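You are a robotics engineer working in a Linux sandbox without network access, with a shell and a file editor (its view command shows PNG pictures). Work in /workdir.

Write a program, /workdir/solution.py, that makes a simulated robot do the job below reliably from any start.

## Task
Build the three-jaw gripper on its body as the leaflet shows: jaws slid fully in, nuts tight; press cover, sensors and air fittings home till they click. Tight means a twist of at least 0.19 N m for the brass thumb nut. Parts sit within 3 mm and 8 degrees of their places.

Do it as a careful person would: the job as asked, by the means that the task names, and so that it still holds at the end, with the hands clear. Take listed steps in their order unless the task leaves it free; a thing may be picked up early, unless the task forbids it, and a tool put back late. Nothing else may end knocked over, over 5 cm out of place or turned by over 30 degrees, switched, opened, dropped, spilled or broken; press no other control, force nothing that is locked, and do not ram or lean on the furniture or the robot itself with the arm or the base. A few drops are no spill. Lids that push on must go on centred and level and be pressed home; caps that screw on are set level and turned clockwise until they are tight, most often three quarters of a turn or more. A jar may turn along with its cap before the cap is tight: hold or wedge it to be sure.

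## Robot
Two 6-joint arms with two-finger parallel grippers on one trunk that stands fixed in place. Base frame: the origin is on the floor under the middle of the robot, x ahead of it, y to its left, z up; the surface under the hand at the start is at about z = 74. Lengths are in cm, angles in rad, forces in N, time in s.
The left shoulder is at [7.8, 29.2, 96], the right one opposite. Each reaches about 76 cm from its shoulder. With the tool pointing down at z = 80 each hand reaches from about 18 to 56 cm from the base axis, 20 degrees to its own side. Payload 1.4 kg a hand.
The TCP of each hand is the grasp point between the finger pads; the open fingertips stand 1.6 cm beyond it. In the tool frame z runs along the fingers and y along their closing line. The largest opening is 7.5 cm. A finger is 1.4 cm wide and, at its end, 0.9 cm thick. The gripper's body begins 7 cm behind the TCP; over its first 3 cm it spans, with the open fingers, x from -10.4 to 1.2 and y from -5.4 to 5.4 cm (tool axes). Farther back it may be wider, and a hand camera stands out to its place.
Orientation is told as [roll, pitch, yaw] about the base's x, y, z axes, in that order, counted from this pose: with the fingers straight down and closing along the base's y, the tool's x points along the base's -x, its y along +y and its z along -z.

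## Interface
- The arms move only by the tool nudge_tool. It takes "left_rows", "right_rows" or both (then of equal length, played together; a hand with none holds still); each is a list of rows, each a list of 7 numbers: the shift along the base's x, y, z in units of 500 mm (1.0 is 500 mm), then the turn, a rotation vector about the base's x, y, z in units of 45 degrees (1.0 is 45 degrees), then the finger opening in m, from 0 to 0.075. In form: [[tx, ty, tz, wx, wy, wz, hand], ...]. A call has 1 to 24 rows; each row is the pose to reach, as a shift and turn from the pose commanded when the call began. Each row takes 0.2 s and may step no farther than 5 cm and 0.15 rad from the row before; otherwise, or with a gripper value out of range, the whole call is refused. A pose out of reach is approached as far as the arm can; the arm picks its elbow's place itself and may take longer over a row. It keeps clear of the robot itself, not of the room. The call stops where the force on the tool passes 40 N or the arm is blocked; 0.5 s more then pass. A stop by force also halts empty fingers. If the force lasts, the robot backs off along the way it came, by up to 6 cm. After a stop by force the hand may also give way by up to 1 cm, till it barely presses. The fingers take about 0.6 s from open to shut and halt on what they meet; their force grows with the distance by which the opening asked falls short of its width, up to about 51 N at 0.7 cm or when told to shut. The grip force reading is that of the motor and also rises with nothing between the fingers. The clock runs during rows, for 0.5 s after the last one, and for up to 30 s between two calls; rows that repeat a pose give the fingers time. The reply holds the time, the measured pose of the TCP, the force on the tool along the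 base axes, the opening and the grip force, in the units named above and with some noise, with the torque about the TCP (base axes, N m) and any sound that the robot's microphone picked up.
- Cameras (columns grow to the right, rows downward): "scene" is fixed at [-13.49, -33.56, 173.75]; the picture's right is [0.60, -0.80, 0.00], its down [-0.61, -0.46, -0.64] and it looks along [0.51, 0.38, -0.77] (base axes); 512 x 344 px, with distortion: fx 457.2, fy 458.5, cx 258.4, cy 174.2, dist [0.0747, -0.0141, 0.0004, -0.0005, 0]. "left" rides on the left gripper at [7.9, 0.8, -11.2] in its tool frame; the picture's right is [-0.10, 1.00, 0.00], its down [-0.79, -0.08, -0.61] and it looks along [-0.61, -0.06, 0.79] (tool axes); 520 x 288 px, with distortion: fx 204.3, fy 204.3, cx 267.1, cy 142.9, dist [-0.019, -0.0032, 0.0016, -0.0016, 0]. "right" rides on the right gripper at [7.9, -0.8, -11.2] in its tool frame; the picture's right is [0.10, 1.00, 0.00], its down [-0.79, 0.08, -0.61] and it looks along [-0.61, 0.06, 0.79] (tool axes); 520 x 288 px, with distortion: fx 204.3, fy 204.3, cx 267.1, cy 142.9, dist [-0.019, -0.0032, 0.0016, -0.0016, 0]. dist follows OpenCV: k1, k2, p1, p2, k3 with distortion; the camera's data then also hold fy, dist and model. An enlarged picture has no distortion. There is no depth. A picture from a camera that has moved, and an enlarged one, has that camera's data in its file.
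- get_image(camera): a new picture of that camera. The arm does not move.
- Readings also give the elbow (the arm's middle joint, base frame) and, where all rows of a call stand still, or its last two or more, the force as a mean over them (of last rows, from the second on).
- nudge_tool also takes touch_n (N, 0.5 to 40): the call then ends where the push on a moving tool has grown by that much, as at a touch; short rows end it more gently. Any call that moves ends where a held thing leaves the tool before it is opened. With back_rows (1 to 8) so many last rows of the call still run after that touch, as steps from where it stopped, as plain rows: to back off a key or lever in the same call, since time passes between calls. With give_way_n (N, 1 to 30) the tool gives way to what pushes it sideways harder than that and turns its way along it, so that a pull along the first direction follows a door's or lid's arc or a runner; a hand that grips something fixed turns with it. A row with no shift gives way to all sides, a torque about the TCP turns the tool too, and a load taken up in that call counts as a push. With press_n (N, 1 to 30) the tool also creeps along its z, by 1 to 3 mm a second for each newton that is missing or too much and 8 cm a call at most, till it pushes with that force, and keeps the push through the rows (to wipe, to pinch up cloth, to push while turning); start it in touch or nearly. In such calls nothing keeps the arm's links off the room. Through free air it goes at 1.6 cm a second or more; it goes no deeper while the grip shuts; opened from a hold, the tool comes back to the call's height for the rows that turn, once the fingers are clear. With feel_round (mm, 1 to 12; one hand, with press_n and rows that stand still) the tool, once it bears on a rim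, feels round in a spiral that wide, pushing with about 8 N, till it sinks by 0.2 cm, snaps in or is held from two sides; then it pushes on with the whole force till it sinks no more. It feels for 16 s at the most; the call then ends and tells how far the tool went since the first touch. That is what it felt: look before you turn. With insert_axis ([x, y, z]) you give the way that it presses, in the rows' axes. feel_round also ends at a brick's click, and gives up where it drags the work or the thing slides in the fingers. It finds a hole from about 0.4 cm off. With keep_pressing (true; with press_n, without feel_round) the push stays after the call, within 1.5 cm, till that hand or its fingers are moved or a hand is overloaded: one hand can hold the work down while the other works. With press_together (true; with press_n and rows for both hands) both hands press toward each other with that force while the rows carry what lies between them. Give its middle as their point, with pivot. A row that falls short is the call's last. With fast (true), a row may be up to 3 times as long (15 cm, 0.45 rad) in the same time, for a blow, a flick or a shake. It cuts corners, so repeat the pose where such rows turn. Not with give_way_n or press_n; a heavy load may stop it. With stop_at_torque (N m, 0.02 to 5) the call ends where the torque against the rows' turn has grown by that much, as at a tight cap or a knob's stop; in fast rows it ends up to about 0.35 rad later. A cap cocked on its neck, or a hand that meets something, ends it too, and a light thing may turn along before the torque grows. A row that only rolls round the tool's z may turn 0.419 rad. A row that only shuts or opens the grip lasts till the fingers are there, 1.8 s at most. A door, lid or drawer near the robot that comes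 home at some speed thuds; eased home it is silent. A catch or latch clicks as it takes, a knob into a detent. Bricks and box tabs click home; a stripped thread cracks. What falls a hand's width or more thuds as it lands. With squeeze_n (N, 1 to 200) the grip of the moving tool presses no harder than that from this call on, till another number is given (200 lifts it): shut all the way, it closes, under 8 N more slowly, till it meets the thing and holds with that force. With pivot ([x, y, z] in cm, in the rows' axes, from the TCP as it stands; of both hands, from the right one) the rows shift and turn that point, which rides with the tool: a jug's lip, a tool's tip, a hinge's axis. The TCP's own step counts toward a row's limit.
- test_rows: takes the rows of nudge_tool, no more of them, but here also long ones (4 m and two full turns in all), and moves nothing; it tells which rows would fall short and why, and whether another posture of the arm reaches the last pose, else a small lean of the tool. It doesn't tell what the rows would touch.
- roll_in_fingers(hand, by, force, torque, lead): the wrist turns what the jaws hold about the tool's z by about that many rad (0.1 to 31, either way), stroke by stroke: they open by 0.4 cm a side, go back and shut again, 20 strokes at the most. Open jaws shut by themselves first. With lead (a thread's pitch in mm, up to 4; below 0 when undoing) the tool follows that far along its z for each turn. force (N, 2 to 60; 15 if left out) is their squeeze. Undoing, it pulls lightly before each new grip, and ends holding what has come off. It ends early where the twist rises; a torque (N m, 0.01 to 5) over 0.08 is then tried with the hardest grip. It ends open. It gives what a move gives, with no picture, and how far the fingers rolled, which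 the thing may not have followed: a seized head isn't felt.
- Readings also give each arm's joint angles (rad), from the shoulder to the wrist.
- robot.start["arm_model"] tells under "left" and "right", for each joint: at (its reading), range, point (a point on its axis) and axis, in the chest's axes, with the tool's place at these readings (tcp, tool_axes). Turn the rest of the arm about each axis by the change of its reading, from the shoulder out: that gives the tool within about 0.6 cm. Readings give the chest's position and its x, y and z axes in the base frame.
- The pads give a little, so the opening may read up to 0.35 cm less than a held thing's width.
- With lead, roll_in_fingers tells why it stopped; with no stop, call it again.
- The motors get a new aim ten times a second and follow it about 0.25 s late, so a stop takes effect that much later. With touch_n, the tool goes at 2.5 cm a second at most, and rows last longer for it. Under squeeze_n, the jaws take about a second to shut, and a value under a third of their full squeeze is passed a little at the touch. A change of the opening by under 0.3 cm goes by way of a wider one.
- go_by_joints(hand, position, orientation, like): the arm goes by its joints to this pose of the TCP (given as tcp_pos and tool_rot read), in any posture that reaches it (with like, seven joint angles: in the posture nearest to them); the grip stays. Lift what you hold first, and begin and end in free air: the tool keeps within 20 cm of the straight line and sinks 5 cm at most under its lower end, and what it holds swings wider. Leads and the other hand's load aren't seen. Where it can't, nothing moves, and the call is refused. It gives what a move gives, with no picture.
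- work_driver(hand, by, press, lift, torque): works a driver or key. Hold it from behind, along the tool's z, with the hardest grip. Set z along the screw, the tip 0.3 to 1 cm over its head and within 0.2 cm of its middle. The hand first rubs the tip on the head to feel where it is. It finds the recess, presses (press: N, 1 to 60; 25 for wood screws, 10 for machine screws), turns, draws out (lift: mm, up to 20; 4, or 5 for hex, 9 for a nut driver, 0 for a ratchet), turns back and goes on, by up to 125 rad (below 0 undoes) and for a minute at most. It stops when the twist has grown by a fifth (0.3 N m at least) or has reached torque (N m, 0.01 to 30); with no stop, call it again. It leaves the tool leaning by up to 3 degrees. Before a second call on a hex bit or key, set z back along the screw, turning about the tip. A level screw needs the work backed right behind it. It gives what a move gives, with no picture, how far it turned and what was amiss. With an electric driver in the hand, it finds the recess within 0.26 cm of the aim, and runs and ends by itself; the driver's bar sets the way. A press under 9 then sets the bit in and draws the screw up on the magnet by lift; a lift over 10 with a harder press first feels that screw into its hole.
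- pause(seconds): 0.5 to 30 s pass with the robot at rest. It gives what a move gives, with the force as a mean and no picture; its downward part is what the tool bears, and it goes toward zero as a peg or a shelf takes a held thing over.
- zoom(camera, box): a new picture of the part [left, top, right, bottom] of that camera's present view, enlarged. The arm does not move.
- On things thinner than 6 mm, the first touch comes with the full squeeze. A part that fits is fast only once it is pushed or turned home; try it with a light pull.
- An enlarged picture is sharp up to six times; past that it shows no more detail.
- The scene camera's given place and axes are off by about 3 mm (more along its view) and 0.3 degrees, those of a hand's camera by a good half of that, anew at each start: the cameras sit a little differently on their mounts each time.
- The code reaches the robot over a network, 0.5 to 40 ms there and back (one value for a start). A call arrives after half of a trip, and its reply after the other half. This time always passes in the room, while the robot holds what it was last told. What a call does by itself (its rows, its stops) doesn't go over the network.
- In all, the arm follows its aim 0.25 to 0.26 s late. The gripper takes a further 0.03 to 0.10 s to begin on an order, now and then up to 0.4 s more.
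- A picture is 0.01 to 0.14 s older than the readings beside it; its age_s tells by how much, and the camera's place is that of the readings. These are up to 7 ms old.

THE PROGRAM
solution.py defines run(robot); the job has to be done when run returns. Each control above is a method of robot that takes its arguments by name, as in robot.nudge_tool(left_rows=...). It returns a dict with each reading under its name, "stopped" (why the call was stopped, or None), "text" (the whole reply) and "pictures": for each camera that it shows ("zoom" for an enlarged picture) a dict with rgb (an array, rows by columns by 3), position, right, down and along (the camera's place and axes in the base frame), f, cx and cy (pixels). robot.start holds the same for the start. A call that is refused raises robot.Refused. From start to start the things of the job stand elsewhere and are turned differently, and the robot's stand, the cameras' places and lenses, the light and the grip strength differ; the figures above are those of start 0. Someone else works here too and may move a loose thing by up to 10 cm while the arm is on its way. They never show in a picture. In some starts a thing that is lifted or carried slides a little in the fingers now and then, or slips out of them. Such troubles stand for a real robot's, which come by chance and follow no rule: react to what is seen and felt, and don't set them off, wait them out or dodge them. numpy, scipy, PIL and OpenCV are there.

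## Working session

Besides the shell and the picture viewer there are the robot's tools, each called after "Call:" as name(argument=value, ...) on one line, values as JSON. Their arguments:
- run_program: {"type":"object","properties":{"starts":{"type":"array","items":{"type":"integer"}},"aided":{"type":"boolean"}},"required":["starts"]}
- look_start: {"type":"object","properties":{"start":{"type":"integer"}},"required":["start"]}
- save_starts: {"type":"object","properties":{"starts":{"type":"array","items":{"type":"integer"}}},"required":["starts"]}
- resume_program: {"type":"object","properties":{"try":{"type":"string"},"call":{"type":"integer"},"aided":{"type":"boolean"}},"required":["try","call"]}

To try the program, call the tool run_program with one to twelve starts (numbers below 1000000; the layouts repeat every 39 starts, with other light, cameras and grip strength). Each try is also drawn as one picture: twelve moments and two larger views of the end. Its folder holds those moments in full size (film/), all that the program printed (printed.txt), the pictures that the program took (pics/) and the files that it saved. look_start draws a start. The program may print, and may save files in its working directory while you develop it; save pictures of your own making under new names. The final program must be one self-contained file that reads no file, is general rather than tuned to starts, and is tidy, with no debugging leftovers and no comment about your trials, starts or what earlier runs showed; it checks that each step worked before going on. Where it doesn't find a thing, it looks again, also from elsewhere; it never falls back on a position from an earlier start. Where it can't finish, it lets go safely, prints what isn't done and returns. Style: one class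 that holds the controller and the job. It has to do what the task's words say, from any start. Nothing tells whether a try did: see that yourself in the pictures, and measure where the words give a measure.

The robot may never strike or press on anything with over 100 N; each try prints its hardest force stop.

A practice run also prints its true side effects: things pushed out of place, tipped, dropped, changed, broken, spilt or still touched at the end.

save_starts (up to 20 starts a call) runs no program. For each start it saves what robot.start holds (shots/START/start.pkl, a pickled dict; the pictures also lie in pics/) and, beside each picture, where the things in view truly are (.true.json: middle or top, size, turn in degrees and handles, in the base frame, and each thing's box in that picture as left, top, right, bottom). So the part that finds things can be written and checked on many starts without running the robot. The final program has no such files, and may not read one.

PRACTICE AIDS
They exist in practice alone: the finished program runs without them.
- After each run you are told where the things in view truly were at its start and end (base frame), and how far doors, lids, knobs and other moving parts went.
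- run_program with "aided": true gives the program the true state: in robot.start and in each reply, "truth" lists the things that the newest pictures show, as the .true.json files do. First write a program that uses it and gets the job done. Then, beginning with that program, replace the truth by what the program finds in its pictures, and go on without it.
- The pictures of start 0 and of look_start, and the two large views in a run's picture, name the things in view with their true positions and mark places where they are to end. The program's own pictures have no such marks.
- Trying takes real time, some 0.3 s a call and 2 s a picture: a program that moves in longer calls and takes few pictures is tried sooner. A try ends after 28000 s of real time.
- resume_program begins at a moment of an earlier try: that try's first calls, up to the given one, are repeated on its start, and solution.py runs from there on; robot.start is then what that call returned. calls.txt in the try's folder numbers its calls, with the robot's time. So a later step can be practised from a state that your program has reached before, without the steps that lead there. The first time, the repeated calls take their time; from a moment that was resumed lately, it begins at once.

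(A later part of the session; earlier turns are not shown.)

View /workdir/tmp/m.png

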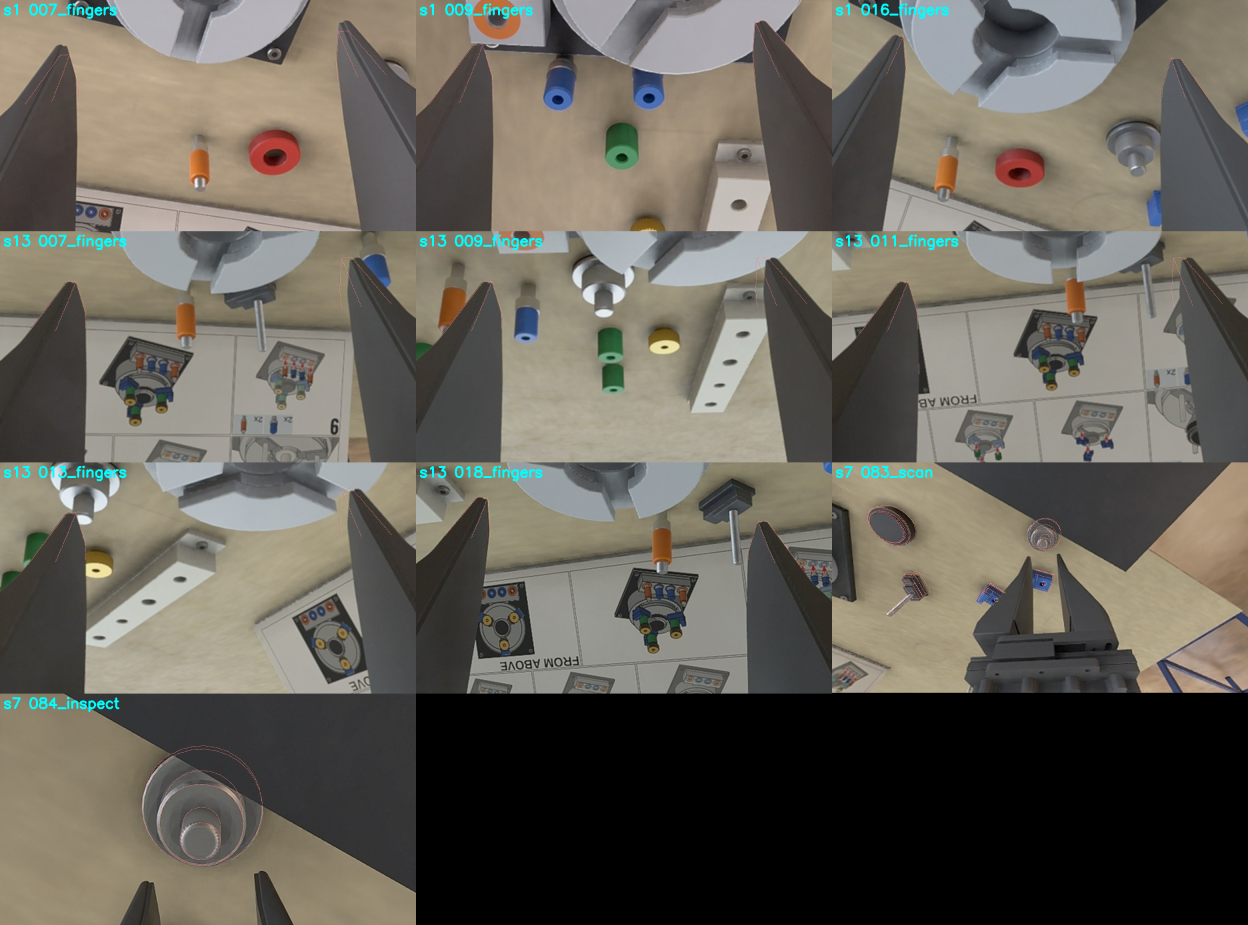

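```bash
cd /workdir; wc -l src/*.py; cat src/a_geom.py src/b_parts.py
```

```text
  225 src/a_geom.py
   83 src/b_parts.py
  239 src/c_vision.py
   87 src/d_detect.py
  343 src/e_robot.py
  333 src/f_map.py
  321 src/g_skills.py
  157 src/h_job.py
 1788 total
"""Builds the three-jaw gripper of the leaflet. Lengths are in cm, angles in rad.

Every part is known by a small mesh. It is found by its colour and located by fitting the mesh's edges to a
picture. The arms' joint offsets are calibrated on the gripper's body, and each part is measured again in the
hand, together with its place, before it is put in.
"""
from functools import lru_cache
from itertools import product
from types import SimpleNamespace

import cv2
import numpy as np
from scipy.optimize import least_squares
from scipy.spatial.transform import Rotation

TABLE = 74.0
HANDS = ("left", "right")
UP = np.array([0.0, 0.0, 1.0])
DOWN = np.diag([-1.0, 1.0, -1.0, 1.0])
Rec = type("Rec", (SimpleNamespace,), {"__eq__": object.__eq__, "__ne__": object.__ne__, "__hash__": object.__hash__})


# ---------------------------------------------------------------------------------------------------- poses

def pose(shift=(0, 0, 0), turn=(0, 0, 0)):
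    """The pose, or stack of poses, with this shift and this rotation vector."""
    shift, turn = np.broadcast_arrays(np.asarray(shift, float), np.asarray(turn, float))
    T = np.zeros(shift.shape[:-1] + (4, 4))
    T[..., :3, :3] = Rotation.from_rotvec(turn.reshape(-1, 3).copy()).as_matrix().reshape(T[..., :3, :3].shape)
    T[..., :3, 3], T[..., 3, 3] = shift, 1
    return T


def about(axis, angle):
    return pose(turn=np.asarray(angle, float)[..., None] * np.eye(3)[axis])


def lift(height):
    return pose(np.asarray(height, float)[..., None] * UP)


def apply(T, points):
    if np.ndim(points) == 1:
        return T[..., :3, :3] @ np.asarray(points, float) + T[..., :3, 3]
    return points @ np.swapaxes(T[..., :3, :3], -1, -2) + T[..., None, :3, 3]


def twist(T):
    return np.concatenate([T[..., :3, 3], Rotation.from_matrix(T[..., :3, :3]).as_rotvec()], -1)


def unit(v):
    return v / (np.linalg.norm(v, axis=-1, keepdims=True) + 1e-12)


def swing(a, b):
    """The shortest rotation vector that takes direction a to direction b."""
    return unit(np.cross(a, b)) * np.arctan2(np.linalg.norm(np.cross(a, b)), np.dot(a, b))


inv, norm = np.linalg.inv, np.linalg.norm


# ------------------------------------------------------------------------------------------------- the arms

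ARM_BASE = {"left": np.array([6, 30, 96.02]), "right": np.array([6, -30, 96.02])}
SHOULDER, UPPER_ARM, FOREARM, WRIST, TCP = 2.0, 26.4, 25.224, 7.4, np.array([4.4, 0, 16.63])
JOINT_MIN = np.array([-2.5, -1.536, 0.12, -4.437, -1.536, -2.059])
JOINT_MAX = np.array([2.5, 2.059, 2.81, -1.365, 1.536, 2.059])


def forward(hand, q):
    """The tool's pose for azimuth, shoulder, elbow, wrist pitch, wrist lean and roll."""
    azimuth, shoulder, elbow, wrist, lean, roll = np.moveaxis(q, -1, 0)
    links = ((UPPER_ARM, shoulder), (FOREARM, shoulder + elbow), (WRIST, shoulder + elbow + wrist + np.pi))
    out = SHOULDER + sum(length * np.sin(angle) for length, angle in links)
    up = sum(length * np.cos(angle) for length, angle in links)
    return (pose(ARM_BASE[hand]) @ about(2, azimuth) @ pose(np.stack([out, 0 * out, up], -1))
            @ about(1, shoulder + elbow + wrist) @ about(0, lean) @ about(2, roll) @ DOWN @ pose(TCP))


def backward(hand, X):
    """The joint angles for a pose of the tool, and by how much they stay inside their ranges."""
    centre = apply(X, -TCP) - ARM_BASE[hand]
    azimuth = np.arctan2(centre[..., 1], centre[..., 0])
    R = about(2, -azimuth) @ X @ DOWN
    pitch, lean = np.arctan2(R[..., 0, 2], R[..., 2, 2]), -np.arcsin(np.clip(R[..., 1, 2], -1, 1))
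    roll = np.arctan2(R[..., 1, 0], R[..., 1, 1])
    out = np.hypot(centre[..., 0], centre[..., 1]) + WRIST * np.sin(pitch) - SHOULDER
    up = centre[..., 2] + WRIST * np.cos(pitch)
    bend = (out ** 2 + up ** 2 - UPPER_ARM ** 2 - FOREARM ** 2) / (2 * UPPER_ARM * FOREARM)
    elbow = np.arccos(np.clip(bend, -1, 1))
    shoulder = np.arctan2(out, up) - np.arctan2(FOREARM * np.sin(elbow), UPPER_ARM + FOREARM * np.cos(elbow))
    q = np.stack([azimuth, shoulder, elbow, pitch - shoulder - elbow, lean, roll], -1)
    room = np.minimum(q - JOINT_MIN, JOINT_MAX - q) * (1, 1, 0.5, 1, 1, 1)
    return q, room.min(-1) - np.maximum(bend - 1, 0)


def jacobian(hand, q, point):
    """How a point that rides with the tool shifts, and how the tool turns, with each joint."""
    X, moved = forward(hand, q), forward(hand, q + 1e-5 * np.eye(6))
    return np.hstack([apply(moved, point) - apply(X, point), twist(moved @ inv(X))[:, 3:]]).T / 1e-5


# --------------------------------------------------------------------------------------------------- shapes
# A solid's hull is a list of upright boxes with rounded corners: middle, half sizes, corner radius.

def loft(rings, colour="grey", hull=(), tube=False):
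    rings = np.asarray(rings, float)
    count, around = rings.shape[:2]
    i, j = np.meshgrid(np.arange(count if tube else count - 1), np.arange(around), indexing="ij")
    a, b, c, d = [(m % count * around + n % around).ravel()
                  for m, n in ((i, j), (i, j + 1), (i + 1, j + 1), (i + 1, j))]
    faces = [np.c_[a, b, c], np.c_[a, c, d]]
    if not tube:
        k = np.arange(1, around - 1)
        faces += [np.c_[0 * k, k + 1, k], np.c_[0 * k, k, k + 1] + (count - 1) * around]
    points, faces = rings.reshape(-1, 3), np.vstack(faces)
    if np.linalg.det(points[faces]).sum() < 0:
        faces = faces[:, ::-1]
    return Rec(points=points, faces=faces, colour=colour, hull=list(hull))


def lathe(profile, colour="grey", at=(0, 0), sides=24, tube=False):
    angle = np.arange(sides) * 2 * np.pi / sides
    rings = [np.c_[at[0] + r * np.cos(angle), at[1] + r * np.sin(angle), 0 * angle + z] for r, z in profile]
    low, high = min(z for _, z in profile), max(z for _, z in profile)
    hull = [(*at, (z0 + z1) / 2, r0, r0, (z1 - z0) / 2 + 0.05, r0)
            for (r0, z0), (r1, z1) in zip(profile, profile[1:]) if r0 == r1 and z1 - z0 > 0.05 * (high - low) + 0.02]
    return loft(rings, colour, hull, tube)


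def box(x0, x1, y0, y1, z0, z1, colour="grey", nose=None):
    outline = [(x0, y0), (x1, y0), (x1, y1), (x0, y1)]
    if nose:
        outline = [(x0, y0 + nose[1]), (x0 + nose[0], y0), *outline[1:3], (x0 + nose[0], y1), (x0, y1 - nose[1])]
    hull = [((x0 + x1) / 2, (y0 + y1) / 2, (z0 + z1) / 2, (x1 - x0) / 2, (y1 - y0) / 2, (z1 - z0) / 2, 0)]
    return loft([[(x, y, z) for x, y in outline] for z in (z0, z1)], colour, hull)


def sector(inner, outer, gap, z0, z1, start):
    def arc(r, z):
        angle = start + np.linspace(np.arcsin(gap / r), 2 * np.pi / 3 - np.arcsin(gap / r), 12)
        return np.c_[r * np.cos(angle), r * np.sin(angle), 0 * angle + z]
    hull = [(0, 0, (z0 + z1) / 2, outer, outer, (z1 - z0) / 2, outer)] if start == 0 else []
    return loft(np.stack([arc(inner, z0), arc(outer, z0), arc(outer, z1), arc(inner, z1)], 1), hull=hull)


def placed(solids, T):
    return [Rec(points=apply(T, s.points), faces=s.faces, colour=s.colour, hull=[]) for s in solids]


def mesh(solids):
    """Solids joined into one shape, with the edges that can show in a picture."""
    first = np.cumsum([0] + [len(s.points) for s in solids])
    points = np.vstack([s.points for s in solids])
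    faces = np.vstack([s.faces + k for s, k in zip(solids, first)])
    normals = unit(np.cross(points[faces[:, 1]] - points[faces[:, 0]], points[faces[:, 2]] - points[faces[:, 0]]))
    edges = np.sort(np.vstack([faces[:, [0, 1]], faces[:, [1, 2]], faces[:, [2, 0]]]), 1)
    order = np.lexsort(edges.T)
    edges, sides = edges[order][::2], (order % len(faces)).reshape(-1, 2)
    bend = (normals[sides[:, 0]] * normals[sides[:, 1]]).sum(1)
    bent = bend < 0.99999
    return Rec(solids=solids, points=points, faces=faces, normals=normals, edges=edges[bent], sides=sides[bent],
               crease=bend[bent] < 0.9, colours=np.concatenate([[s.colour] * len(s.faces) for s in solids]),
               centres=np.vstack([[s.points.mean(0)] * len(s.faces) for s in solids]),
               hull=np.array([h for s in solids for h in s.hull]).reshape(-1, 7),
               middle=(points.min(0) + points.max(0)) / 2, radius=norm(np.ptp(points, axis=0)) / 2)


def distance(points, things, near=3.0):
    """For each stack of points, how far it stays from the nearest of the things, up to `near`."""
    least = np.full(len(points), float(near))
    flat = points.reshape(-1, 3).astype(np.float32)
    owner = np.repeat(np.arange(len(points)), points.shape[1])
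    for shape, T in things:
        local = apply(inv(T).astype(np.float32), flat)
        close = (np.abs(local - shape.middle) < np.ptp(shape.points, axis=0) / 2 + near).all(1)
        if close.any():
            d = np.abs(local[close, None] - shape.hull[:, :3]) - shape.hull[:, 3:6]
            side = d[..., :2] + shape.hull[:, 6:]
            side = norm(np.maximum(side, 0), axis=2) + np.minimum(side.max(2), 0) - shape.hull[:, 6]
            gap = np.hypot(np.maximum(side, 0), np.maximum(d[..., 2], 0)) + np.minimum(np.maximum(side, d[..., 2]), 0)
            np.minimum.at(least, owner[close], gap.min(1))
    return least


# ------------------------------------------------------------------------------------------------- the hand
# A finger looks like FINGER (sections along the tool's z: z, its two edges along x, its thickness) and touches
# things like STAIRS (boxes that reach back from z: z, the far edge along x, the thickness).

FINGER = np.array([(1.53, -0.46, 0.60, 0.27), (0.51, -1.44, 0.59, 0.47), (-1.2, -2.58, 0.62, 0.75),
                   (-4.0, -4.47, 0.64, 1.9), (-6.8, -6.0, 1.4, 2.3)])
STAIRS = ((1.6, -0.85, 0.75), (0.3, -3.5, 0.9), (-1.5, -5.1, 1.6), (-3.5, -8.5, 2.4), (-4.95, -10.4, 2.4))
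PAD, TIP, CAMERA = np.array([(0.0, 0.0, 1.1), (0.0, 0.0, 1.6), (7.9, 0.0, -11.2)])


@lru_cache(64)
def fingers(width, palm=True):
    y = width / 2
    solids = [loft([[(a, s * y, z), (b, s * y, z), (b, s * (y + t), z), (a, s * (y + 0.1), z)]
                    for z, a, b, t in FINGER]) for s in (-1, 1)]
    return mesh(solids + [box(-10.4, 1.4, -6.2, 6.2, -10, -6.6)] * palm)


@lru_cache(64)
def hand_shape(width):
    boxes = [box(back, 0.7, *sorted((side * width / 2, side * (width / 2 + thick))), -7, z)
             for z, back, thick in STAIRS for side in (-1, 1)]
    return mesh(boxes + [box(-10.4, 1.4, -5.6, 5.6, -10, -6.5)])


@lru_cache(64)
def hand_points(width):
    """Points on the fingers, the gripper's body and the camera."""
    def grid(*ranges):
        return np.stack(np.meshgrid(*[np.linspace(*r) for r in ranges]), -1).reshape(-1, 3)
    finger = np.vstack([grid((back, 0.7, int(min((0.7 - back) / 0.9 + 2, 8))),
                             (width / 2, width / 2 + thick, 2 + (thick > 1)), (z, z - 0.8, 1 + (z > 0)))
                        for z, back, thick in STAIRS])
    body = grid((-10.4, 1.4, 7), (-5.6, 5.6, 7), (-6.6, -6.6, 1)), grid((-10.4, 1.4, 3), (-5.6, 5.6, 3), (-10, -18, 2))
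    camera = apply(pose(CAMERA, (0, -0.66, 0)), grid((-2.4, 2.4, 4), (-3, 3, 4), (-2.6, 0.4, 2)))
    return np.vstack([finger, finger * (1, -1, 1), *body, camera])


# ------------------------------------------------------------------------------------------------ the parts
# The body's frame: the origin on the table under the bore, x away from the ports.

PLATE, BORE_FLOOR, LEDGE, BODY_TOP, PORT_TOP = 0.8, 2.2, 4.274, 5.64, 3.24
PORT_X, FITTING_PORTS, SENSOR_PORTS = -7.99, (-1.3, 1.3), (-3.9, 3.9)
SLOTS = np.arange(3) * 2 * np.pi / 3
STUD_RADIUS, STUD_TOP = 3.84, 5.9

BODY = mesh([box(-9.76, 6.55, -7.12, 7.12, 0, PLATE), box(-9.357, -5.847, -5.263, 5.263, PLATE, PORT_TOP),
             lathe([(5.78, PLATE), (5.78, LEDGE), (2.09, LEDGE), (2.09, BORE_FLOOR)], sides=48)]
            + [sector(2.14, 4.99, gap, z0, z1, start) for start in SLOTS
               for gap, z0, z1 in ((1.133, LEDGE, 4.917), (0.747, 4.917, BODY_TOP))]
            + [lathe([(1.1, PORT_TOP), (1.1, PORT_TOP + 0.01), (0.506, PORT_TOP + 0.01), (0.506, PORT_TOP)],
                     "print", (PORT_X, y), tube=True) for y in FITTING_PORTS + SENSOR_PORTS])
RACK = mesh([box(4.6, 8.4, -34, -12.5, 0, 2.2)])
LEAFLET = mesh([loft([[(0, y, 0), (13.5, y, 27.3), (19.4, y, 0)] for y in (-21, 21)], "print",
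                     [(9.7 + z / 4, 0, z / 2 + 0.7, 9.7 - z / 4, 21, z / 2 + 0.7, 0) for z in range(0, 28, 2)])])
STAND = mesh([box(-10, 16.6, -44, 44, 72, 85.7), box(-10, 15, -8, 8, 85, 130)]
             + [lathe([(5, 85), (5, 102)], at=base[:2]) for base in ARM_BASE.values()])


def kind(name, count, colour, solids, axial=True):
    return Rec(name=name, count=count, colour=colour, shape=mesh(solids), axial=axial)


RING = kind("ring", 1, "red", [
    lathe([(0.89, 0), (1.84, 0), (1.95, 0.11), (1.95, 1.09), (1.84, 1.2), (0.89, 1.2)], "red", sides=32, tube=True)])
PISTON = kind("piston", 1, "grey", [
    lathe([(1.8, 0), (2.0, 0.3), (2.0, 0.7), (1.32, 0.7), (1.32, 2.1), (0.59, 2.1), (0.59, 3.4)], sides=32)])
JAW = kind("jaw", 3, "grey", [
    box(-2.52, 1.24, -1.05, 1.05, 0, 0.6, nose=(0.27, 0.12)), box(-2.52, 1.24, -0.68, 0.68, 0.6, 1.26, nose=(0.2, 0.12)),
    box(-1.33, 1.23, -0.68, 0.68, 1.26, 1.75), lathe([(0.29, 1.75), (0.29, 5.8), (0.2, STUD_TOP)], sides=16)], False)
COVER = kind("cover", 1, "grey", [
    lathe([(2.3, 0), (2.3, 1.04), (2.22, 1.12), (1.89, 1.12), (1.89, 1.32), (1.81, 1.4)], sides=40)])
BLOCK = kind("block", 3, "blue", [
    box(-1.21, 2.19, -1.1, 1.1, 0.18, 1.36, "blue"), box(1.34, 2.19, -1.1, 1.1, 1.36, 2.31, "blue"),
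    box(-1.21, 2.19, -1.1, -0.75, 0, 0.18, "blue"), box(-1.21, 2.19, 0.75, 1.1, 0, 0.18, "blue"),
    lathe([(0.34, 1.36), (0.34, 1.365), (0.33, 1.365), (0.33, 1.36)], "blue", sides=16, tube=True)], False)
SLEEVE = kind("sleeve", 3, "green", [
    lathe([(0.33, 0), (0.93, 0), (1, 0.07), (1, 2.13), (0.93, 2.2), (0.41, 2.2), (0.33, 2.12)], "green", tube=True)])
NUT = kind("nut", 3, "brass", [
    lathe([(0.31, 0), (0.6, 0), (0.6, 0.41), (1.18, 0.41), (1.18, 1.4), (0.31, 1.4)], "brass", tube=True)])
FITTING = kind("fitting", 2, "blue", [
    lathe([(0.42, 0), (0.5, 0.08), (0.5, 1.3), (0.8, 1.3), (0.8, 2.12)]),
    lathe([(0.75, 2.12), (0.75, 3.9), (0.65, 4.0), (0.28, 4.0), (0.28, 3.5)], "blue")])
SENSOR = kind("sensor", 2, "orange", [
    lathe([(0.32, 0), (0.4, 0.08), (0.4, 1.28), (0.65, 1.28), (0.65, 2.1)]),
    lathe([(0.69, 2.1), (0.69, 4.53), (0.61, 4.61)], "orange"), lathe([(0.4, 4.61), (0.4, 5.32), (0.32, 5.4)])])
KINDS = (RING, PISTON, JAW, COVER, BLOCK, SLEEVE, NUT, FITTING, SENSOR)


def resting(kind, *downs):
    """The part's poses on a level surface, with each of these directions of its own pointing down."""
    turns = [about(0, np.pi) if down[2] == 1 else pose(turn=swing(unit(np.array(down, float)), -UP)) for down in downs]
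    return [lift(-apply(T, kind.shape.points)[:, 2].min()) @ T for T in turns]


RING.rests = resting(RING, -UP, (1, 0, 0))
PISTON.rests = resting(PISTON, -UP, (0.9, 0, 0.44))
JAW.rests = resting(JAW, -UP, (0, 1, 0.14), (0, -1, 0.14), (1, 0, 0), (-0.9, 0, 0.44))
COVER.rests = resting(COVER, -UP, (1, 0, 0))
BLOCK.rests = resting(BLOCK, -UP, (1, 0, 0), (-1, 0, 0), (0, 1, 0), (0, -1, 0), (-0.35, 0, 0.94))
SLEEVE.rests = resting(SLEEVE, -UP, (1, 0, 0))
NUT.rests = resting(NUT, -UP, (1, 0, 0), UP, (0.58, 0, -0.81))
FITTING.rests = resting(FITTING, -UP, (1, 0, 0.025))
SENSOR.rests = resting(SENSOR, -UP, (1, 0, 0))

# Where a part may be pinched: the pads' point on it, its width there, the turns about its axis (None: any) and the
# fingers' pitches in degrees. The steep ones serve to turn round and stand up a part that has fallen over.
USUAL = (-45, -38, -32, -25, -15, -5, 5, 12, 18, 24, 30, 36, 42, 48, 53, 58, 63)
STEEP, ACROSS, FROM_BELOW = (-70, -63, -55, -46, -38), (-95, 80), (-135, -128, -120, -110)
RING.holds = [((0, 0, 1.15), 3.9, None, USUAL[:7]), ((0.05, 0, 1.27), 3.9, None, (12, 18)),
              ((0.2, 0, 1.38), 3.9, None, (24, 30, 36, 42)), ((0, 0, 1.15), 3.9, None, (55, 63))]
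PISTON.holds = [((0, 0, 2.95), 1.18, None, USUAL), ((0, 0, 1.75), 2.64, None, STEEP)]
JAW.holds = [((0, 0, 2.75), 0.6, None, USUAL), ((0, 0, 4.0), 0.6, None, STEEP + ACROSS + (58, 63))]
COVER.holds = [((0, 0, 0.95), 4.6, None, USUAL), ((-0.4, 0, 1.0), 4.6, None, (45, 48))]
BLOCK.holds = [((0.2, 0, 1.05), 2.2, (0, np.pi), USUAL + ACROSS), ((0.5, 0, 0.6), 2.2, (0, np.pi), FROM_BELOW),
               ((0.49, 0, 1.05), 3.4, (np.pi / 2, -np.pi / 2), USUAL + ACROSS)]
SLEEVE.holds = [((0, 0, 1.6), 2.0, None, USUAL + ACROSS)]
NUT.holds = [((0, 0, 1.05), 2.4, None, USUAL), ((0, 0, 0.7), 2.4, None, FROM_BELOW)]
FITTING.holds = [((0, 0, 3.2), 1.5, None, USUAL + ACROSS)]
SENSOR.holds = [((0, 0, 3.9), 1.38, None, USUAL + ACROSS)]
```

```bash
cd /workdir; cat src/c_vision.py src/d_detect.py
```

```text
# --------------------------------------------------------------------------------------------------- vision
# A view has a camera pose T, a matrix K and an image. Things are pairs of a shape and its pose in the room.

TINTS = {"red": (1.0, 0.15), "orange": (0.58, -0.6), "brass": (0.14, -0.58), "green": (-0.95, -0.35),
         "blue": (-0.55, 0.85)}
FIELD = np.array([(1, 0, 2.0), (-1, 0, 2.0), (0, 1, 2.0), (0, -1, 2.0)])


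def make_view(picture):
    K = np.array([[picture["f"], 0, picture["cx"]], [0, picture.get("fy", picture["f"]), picture["cy"]], [0, 0, 1.0]])
    rgb = np.ascontiguousarray(picture["rgb"])
    if "dist" in picture:
        maps = cv2.initUndistortRectifyMap(K, np.array(picture["dist"], float), None, K, rgb.shape[1::-1], cv2.CV_32F)
        rgb = cv2.remap(rgb, *maps, cv2.INTER_CUBIC, borderMode=cv2.BORDER_REPLICATE)
    axes = Rotation.from_matrix(np.array([picture["right"], picture["down"], picture["along"]]).T)
    return Rec(T=pose(picture["position"], axes.as_rotvec()), K=K, image=rgb.astype(np.float32),
               size=np.array(rgb.shape[1::-1]), covers=[])


def pixels(view, points):
    local = apply(inv(view.T), points)
    return local[..., :2] / np.maximum(local[..., 2:], 0.5) * view.K[(0, 1), (0, 1)] + view.K[:2, 2]


def inside(view, uv, margin=0):
    return ((uv >= margin) & (uv <= view.size - 1 - margin)).all(-1)


def ground(view, uv, height):
    """Where the ray through a pixel meets this height."""
    ray = (uv - view.K[:2, 2]) / view.K[(0, 1), (0, 1)] @ view.T[:3, :2].T + view.T[:3, 2]
    return view.T[:3, 3] + ray * (height - view.T[2, 3]) / np.minimum(ray[..., 2:], -1e-3)


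def facing(view, shape, T):
    eye = apply(inv(T), view.T[:3, 3])
    return (shape.normals * (eye - shape.points[shape.faces[:, 0]])).sum(1) > 0


def hidden(view, points, things):
    """Which of the points lie behind one of the things."""
    camera = inv(view.T)
    local = apply(camera, points)
    out = np.zeros(len(points), bool)
    rays = unit(local)
    local = (local - 0.04 * rays).astype(np.float32)
    for shape, T in things:
        middle = apply(camera @ T, shape.middle)
        near = np.flatnonzero(norm(np.cross(rays, middle), axis=1) < shape.radius)
        if len(near):
            corners = apply(camera @ T, shape.points)[shape.faces[facing(view, shape, T)]]
            weights = inv(corners[np.abs(np.linalg.det(corners)) > 1e-7]).astype(np.float32)
            a, b, c = [local[near] @ weights[:, :, k].T for k in range(3)]
            out[near] |= ((a > 0) & (b > 0) & (c > 0) & (a + b + c > 1)).any(1)
    return out


def outline(view, shape, T, others=(), step=4.0, creases=True):
    """Points along the shape's edges that the view shows, with the edges' normals in the picture."""
    front = facing(view, shape, T)[shape.sides]
    edges = shape.edges[(front[:, 0] != front[:, 1]) | (shape.crease & front.all(1) & creases)]
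    edges = edges[(apply(inv(view.T) @ T, shape.points)[edges, 2] > 1).all(1)]
    along = np.diff(pixels(view, apply(T, shape.points))[edges], axis=1)[:, 0]
    lengths = np.minimum(norm(along, axis=1), 1500)
    marks = np.arange(step / 2, lengths.sum(), step)
    k = np.searchsorted(np.cumsum(lengths), marks)
    rest = ((np.cumsum(lengths)[k] - marks) / lengths[k])[:, None]
    points = shape.points[edges[k, 0]] * rest + shape.points[edges[k, 1]] * (1 - rest)
    shown = inside(view, pixels(view, apply(T, points)), 3)
    shown[shown] = ~hidden(view, apply(T, points[shown]), [(shape, T), *view.covers, *others])
    return points[shown], unit(along[k[shown]])[:, ::-1] * (-1, 1)


def nearest_edges(view, uv, normals, reach):
    """How far along each normal the picture has an edge, and how clear that is."""
    steps = np.arange(-reach - 1, reach + 1.01, 0.5)
    profile = 0
    for aside in (-1.5, 0, 1.5):
        at = ((uv + aside * normals[:, ::-1] * (1, -1))[:, None] + steps[:, None] * normals[:, None]).astype(np.float32)
        profile = profile + cv2.remap(view.image, at[..., 0], at[..., 1], cv2.INTER_CUBIC,
                                      borderMode=cv2.BORDER_REPLICATE) / 3
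    slope = norm(profile[:, 2:] - profile[:, :-2], axis=2)
    slope *= np.sqrt(120 / (10 + np.clip(profile.mean((1, 2)), 20, 110)))[:, None]
    steps, before, peak, after = steps[2:-2], slope[:, :-2], slope[:, 1:-1], slope[:, 2:]
    score = ((peak >= before) & (peak > after)) * peak / (peak + 25) * np.exp(-0.5 * (steps / (0.6 * reach)) ** 2)
    best = np.arange(len(uv)), score.argmax(1)
    before, peak, after, found = before[best], peak[best], after[best], score[best] > 0
    offset = steps[best[1]] + 0.25 * (before - after) / np.minimum(before - 2 * peak + after, -1e-6)
    return offset * found, peak ** 2 / (peak ** 2 + 10 ** 2) * found


def track(view, shape, T, sigma, others=(), reaches=(8, 5, 3, 2), step=4.0, prior=None, creases=True):
    """Fits the shape's edges to the picture. Sigma tells how far it may shift and turn from the prior pose.

    Returns the pose and the share of its edges that the picture bears out."""
    prior, stiffness = T if prior is None else prior, np.diag(np.array(sigma, float) ** -2)
    focal, support = view.K[(0, 1), (0, 1)], 0.0
    for reach in reaches:
        points, normals = outline(view, shape, T, others, step, creases)
        if len(points) < 10:
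            return T, 0.0
        uv = pixels(view, apply(T, points))
        offset, clear = nearest_edges(view, uv, normals, reach)
        aim, scale = uv + offset[:, None] * normals, max(0.3 * reach, 0.5)
        for _ in range(4):
            to_camera = inv(view.T) @ T
            uv = pixels(view, apply(T, points))
            miss = ((aim - uv) * normals).sum(1)
            slope = np.c_[normals * focal, -(normals * (uv - view.K[:2, 2])).sum(1)] / apply(to_camera, points)[:, 2:]
            slope = slope @ to_camera[:3, :3]
            J = np.c_[slope, np.cross(points, slope)]
            weighted = J.T * clear / (1 + (miss / scale) ** 2) ** 2 / (4 * scale ** 2)
            change = np.linalg.solve(weighted @ J + stiffness, weighted @ miss - stiffness @ twist(inv(prior) @ T))
            T = T @ pose(change[:3], change[3:])
        support = float((clear * (np.abs(miss) < 1)).mean())
    return T, support


def polish(view, shape, T, sigma, others=(), prior=None):
    """Fits again from poses nearer, farther and turned, as far as sigma allows, and keeps the best fit."""
    ray = T[:3, :3].T @ unit(apply(T, shape.middle) - view.T[:3, 3])
    best = track(view, shape, T, sigma, others, (4, 3, 2), 3, prior)
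    for size in (1.0, 0.5):
        turn = size * np.minimum(sigma[3:], 0.12) * (np.array(sigma[3:]) > 0.045)
        changes = [pose(size * min(np.abs(ray) @ sigma[:3], 0.35) * ray), pose(turn=turn)][:1 + turn.any()]
        for change in (C for change in changes for C in (change, inv(change))):
            middle = pose(shape.middle)
            fit = track(view, shape, best[0] @ middle @ change @ inv(middle), sigma, others, (5, 3, 2, 2), 3, prior)
            best = max(best, fit, key=lambda f: f[1])
    return best


def edge_maps(view, shrink):
    """The edge strength of the shrunk picture for eight directions of the normal."""
    image = cv2.resize(view.image, None, fx=1 / shrink, fy=1 / shrink, interpolation=cv2.INTER_AREA)
    image = cv2.GaussianBlur(image, (0, 0), 0.7)
    gx, gy = [cv2.Sobel(image, cv2.CV_32F, *order, scale=0.25) for order in ((1, 0), (0, 1))]
    xx, xy, yy = (gx * gx).sum(2), (gx * gy).sum(2), (gy * gy).sum(2)
    strength, angle = (xx + yy) / (xx + yy + 15 ** 2), np.arctan2(2 * xy, xx - yy) / 2
    return np.array([strength * np.cos(angle - k * np.pi / 8) ** 8 for k in range(8)], np.float32)


def direction_bins(normals):
    return np.round(np.arctan2(normals[:, 1], normals[:, 0]) / (np.pi / 8)).astype(int) % 8


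def shifted(view, T, point, shift):
    """The pose moved square to the view, so that a point of it moves by this many pixels."""
    local = apply(inv(view.T) @ T, point)
    return pose(view.T[:3, :2] @ (shift * local[2] / view.K[(0, 1), (0, 1)])) @ T


def slide(view, shape, guesses, reach, others=(), shrink=2, keep=3):
    """The guessed poses that match the picture best once they are slid over it, best first."""
    margin = int(reach / shrink)
    maps = np.pad(edge_maps(view, shrink), ((0, 0), (margin, margin + 1), (margin, margin + 1)), constant_values=0.08)
    found = []
    for T in guesses:
        points, normals = outline(view, shape, T, others, 2.5 * shrink)
        if len(points) >= 10:
            x, y = np.round((pixels(view, apply(T, points)) + 0.5) / shrink - 0.5).astype(int).T
            match = sum(maps[k, j:j + 2 * margin + 1, i:i + 2 * margin + 1]
                        for k, i, j in zip(direction_bins(normals), x, y)) / (len(points) + 10)
            _, best, _, at = cv2.minMaxLoc(match)
            found.append((best, shifted(view, T, points.mean(0), (np.array(at) - margin) * shrink)))
    return [T for _, T in sorted(found, key=lambda f: -f[0])[:keep]]


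def sweep(view, shape, xs, ys, yaws, others=(), keep=4):
    """The upright poses on the table at which the shape's edges match the picture best."""
    maps, found = edge_maps(view, 2), []
    for x in np.array_split(xs, 2):
        for y in np.array_split(ys, 3):
            places = np.stack(np.meshgrid(x, y, [TABLE]), -1).reshape(-1, 3)
            for yaw in yaws:
                points, normals = outline(view, shape, pose(places.mean(0), yaw * UP), others, 4)
                if len(points) >= 30:
                    some = slice(None, None, len(points) // 150 + 1)
                    uv = pixels(view, places[:, None] + apply(about(2, yaw), points[some]))
                    i, j = np.moveaxis(np.clip(uv // 2, 0, view.size // 2 - 1).astype(int), -1, 0)
                    match = np.where(inside(view, uv), maps[direction_bins(normals[some]), j, i], 0.1).mean(1)
                    found.append((match.max(), pose(places[match.argmax()], yaw * UP)))
    return [T for _, T in sorted(found, key=lambda f: -f[0])[:keep]]


def clipped(polygon):
    """The part of a polygon, in a camera's frame, that lies in front of the camera."""
    for side in FIELD:
        corners = [(a, b, a @ side, b @ side) for a, b in zip(polygon, np.roll(polygon, -1, 0))]
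        polygon = np.reshape([p for a, b, u, v in corners
                              for p in [a] * int(u > 0) + [a + (b - a) * u / (u - v + 1e-12)] * int(u * v < 0)], (-1, 3))
    return polygon


def paint(view, things, colours=None, corner=(0, 0), size=None, shrink=1.0):
    """A mask of the things' faces, or of those in these colours, for the picture or a shrunk part of it."""
    def project(local):
        uv = local[..., :2] / np.maximum(local[..., 2:], 1e-3) * view.K[(0, 1), (0, 1)] + view.K[:2, 2]
        return np.round(((uv - corner + 0.5) / shrink - 0.5) * 8).astype(np.int32)

    mask = np.zeros((view.size if size is None else size)[::-1], np.uint8)
    for shape, T in things:
        to_camera = inv(view.T) @ T
        triangles = apply(to_camera, shape.points)[shape.faces]
        within = triangles @ FIELD.T > 0
        shown = np.flatnonzero(facing(view, shape, T) & within.any(1).all(1))
        whole, corners = within.all((1, 2)), project(triangles)
        values = np.isin(shape.colours, shape.colours if colours is None else colours).astype(int).tolist()
        for k in shown[np.argsort(-norm(apply(to_camera, shape.centres[shown]), axis=1))]:
            polygon = corners[k] if whole[k] else project(clipped(triangles[k]))
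            if len(polygon):
                cv2.fillConvexPoly(mask, polygon, values[k], shift=3)
    return mask


def grown(mask, by):
    return cv2.dilate(mask, cv2.getStructuringElement(cv2.MORPH_ELLIPSE, (2 * int(by) + 1,) * 2))


def tones(view):
    """Red and blue against green, and the brightness, all as logarithms."""
    red, green, blue = np.moveaxis(np.log(np.maximum(cv2.GaussianBlur(view.image, (0, 0), 0.7), 0) + 8), -1, 0)
    return np.stack([red - green, blue - green, green], -1)


def colour_maps(view, table):
    """For each colour, how much each pixel looks like it beside the table's tone."""
    tone = tones(view) - table
    maps = {}
    for name, tint in TINTS.items():
        share = tone[..., :2] @ tint / np.dot(tint, tint)
        aside = np.abs(tone[..., :2] @ (tint[1], -tint[0])) / np.dot(tint, tint) / (0.04 + 0.2 * np.abs(share))
        maps[name] = np.clip(share / 0.25 - 1.1, 0, 1) * np.clip(2 - aside, 0, 1)
    cool = tone[..., 1] - 0.3 * tone[..., 0] + 0.15 * np.clip(-tone[..., 2] - 0.7, 0, 0.7)
    maps["grey"] = (np.clip(cool / 0.08 - 1, 0, 1) * np.clip(4 - cool / 0.14, 0, 1)
                    * np.clip(3 - np.abs(tone[..., 0] + 0.08) / 0.07, 0, 1))
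    return {name: m.astype(np.float32) for name, m in maps.items()}


def table_tone(view, things):
    """The commonest tone where the view shows the table in front of the robot, or None."""
    i, j = np.mgrid[2:view.size[0]:5, 2:view.size[1]:5].reshape(2, -1)
    x, y, _ = ground(view, np.c_[i, j], TABLE).T
    free = (x > 20) & (x < 70) & (np.abs(y) < 50) & (grown(paint(view, [*view.covers, *things]), 4)[j, i] == 0)
    samples = tones(view)[j[free], i[free]]
    samples = samples[samples[:, 1] - samples[:, 0] < -0.08]
    return np.median(samples, 0) if len(samples) > 500 else None


def colour_match(view, likeness, known, kind, T, reach):
    """Slides the part over the picture to where its colour fills it and ends at its rim."""
    middle = apply(T, kind.shape.middle)
    per_cm = view.K[0, 0] / apply(inv(view.T), middle)[2]
    shrink = max(1.0, per_cm / 8)
    rim, margin = max(2, int(0.35 * per_cm / shrink)), int(reach * per_cm / shrink)
    uv = pixels(view, apply(T, kind.shape.points))
    corner, size = uv.min(0) - (rim + 1) * shrink, (np.ptp(uv, axis=0) / shrink).astype(int) + 2 * rim + 3
    body = paint(view, [(kind.shape, T)], [kind.colour], corner, size, shrink)
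    around = grown(body, rim) - body
    warp = np.c_[np.eye(2) * shrink, corner + (0.5 - margin) * shrink - 0.5]
    seen, alike = [cv2.warpAffine(m, warp, tuple(size + 2 * margin), flags=cv2.INTER_LINEAR | cv2.WARP_INVERSE_MAP)
                   for m in (known, likeness * known)]
    shown, filled, spilt = [cv2.matchTemplate(m, t.astype(np.float32), cv2.TM_CCORR)
                            for m, t in ((seen, body), (alike, body), (alike, around))]
    match = (filled - 0.3 * (shown - filled)) / (shown + spilt + 0.3 * (body.sum() - shown) + 1)
    _, best, _, at = cv2.minMaxLoc(match)
    return best, shifted(view, T, kind.shape.middle, (np.array(at) - margin) * shrink)


def colour_guesses(view, likeness, known, kind, uv, reach, floor):
    """For each way that the part can rest, the turns at which its colour best matches the picture round a pixel."""
    coloured = kind.shape.points[kind.shape.faces[kind.shape.colours == kind.colour]].reshape(-1, 3)
    centre = np.median(coloured, 0) if kind is JAW else (coloured.min(0) + coloured.max(0)) / 2
    for number, rest in enumerate(kind.rests):
        matches = []
        for yaw in [0.0] if kind.axial and abs(rest[2, 2]) > 0.99 else np.arange(0, 2 * np.pi, np.pi / 9):
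            T = about(2, yaw) @ rest
            middle = apply(T, centre)
            T = pose(ground(view, uv, floor(ground(view, uv, TABLE + PLATE + middle[2])) + middle[2]) - middle) @ T
            matches.append((*colour_match(view, likeness, known, kind, T, reach), kind, number))
        yield from sorted(matches, key=lambda m: -m[0])[:3 if number else 6]


def identify(view, likeness, known, colour, uv, reach, floor, things, slack):
    """The part of this colour that best explains the picture round a pixel, as a record, or None."""
    guesses = [guess for kind in KINDS if kind.colour == colour
               for guess in colour_guesses(view, likeness, known, kind, uv, reach, floor)]
    fits, top = [], max(guess[0] for guess in guesses)
    for match, T, kind, number in guesses:
        if match < max(0.25, top - 0.2):
            continue
        rest, eye, middle = kind.rests[number], view.T[:3, 3], apply(T, kind.shape.middle)
        height = apply(rest, kind.shape.middle)[2]
        height += floor(ground(view, pixels(view, middle), TABLE + PLATE + height))
        T = pose((middle - eye) * (height - middle[2]) / (middle[2] - eye[2])) @ T
        sigma = np.abs(np.r_[rest[:3, :3].T @ (1, 1, slack), rest[:3, :3].T @ (slack / 20, slack / 20, 0.3)])
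        far = max(3, int(0.35 * view.K[0, 0] / norm(middle - eye)))
        T, support = track(view, kind.shape, T, sigma, things, (far, (far + 2) // 2, 2, 2), max(1.5, far / 3))
        score = support * colour_match(view, likeness, known, kind, T, 0)[0] - 0.05 * (number > 0)
        fits.append(Rec(kind=kind, T=T, rest=number, score=score, sigma=sigma))
    fits = sorted(fits, key=lambda fit: -fit.score)[:3]
    for fit in (fit for fit in fits if fit.score > max(0.12, fits[0].score - 0.12) or fit is fits[0]):
        fit.T, support = polish(view, fit.kind.shape, fit.T, fit.sigma, things)
        fit.score = support * colour_match(view, likeness, known, fit.kind, fit.T, 0)[0] - 0.05 * (fit.rest > 0)
    return max(fits, key=lambda fit: fit.score, default=None)


def open_ground(view, colour, things):
    """Where in the picture this colour would tell of a loose part."""
    masking = [(shape, T) for shape, T in things if colour == "grey" or {colour, "print"} & set(shape.colours)]
    blocked = paint(view, masking, None if colour == "grey" else [colour, "print"]) | paint(view, view.covers)
    return 1 - grown(blocked, 1 + view.K[0, 0] / 250).astype(np.float32)


def blobs(view, likeness, least):
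    """Patches of a colour that are about a part's size, as their pixel, their place and their span."""
    mask = cv2.morphologyEx((likeness > 0.5).astype(np.uint8), cv2.MORPH_OPEN, np.ones((2, 2)))
    _, _, boxes, centres = cv2.connectedComponentsWithStats(mask)
    for size, uv in zip(boxes[1:], centres[1:]):
        place = ground(view, uv, TABLE + 1.2)
        per_cm = view.K[0, 0] / apply(inv(view.T), place)[2]
        area, span = size[4] / per_cm ** 2, size[2:4].max() / per_cm
        if per_cm > 3 and least < area < 50 and span < 14 and 16 < place[0] < 85 and abs(place[1]) < 66:
            yield uv, place, span
```

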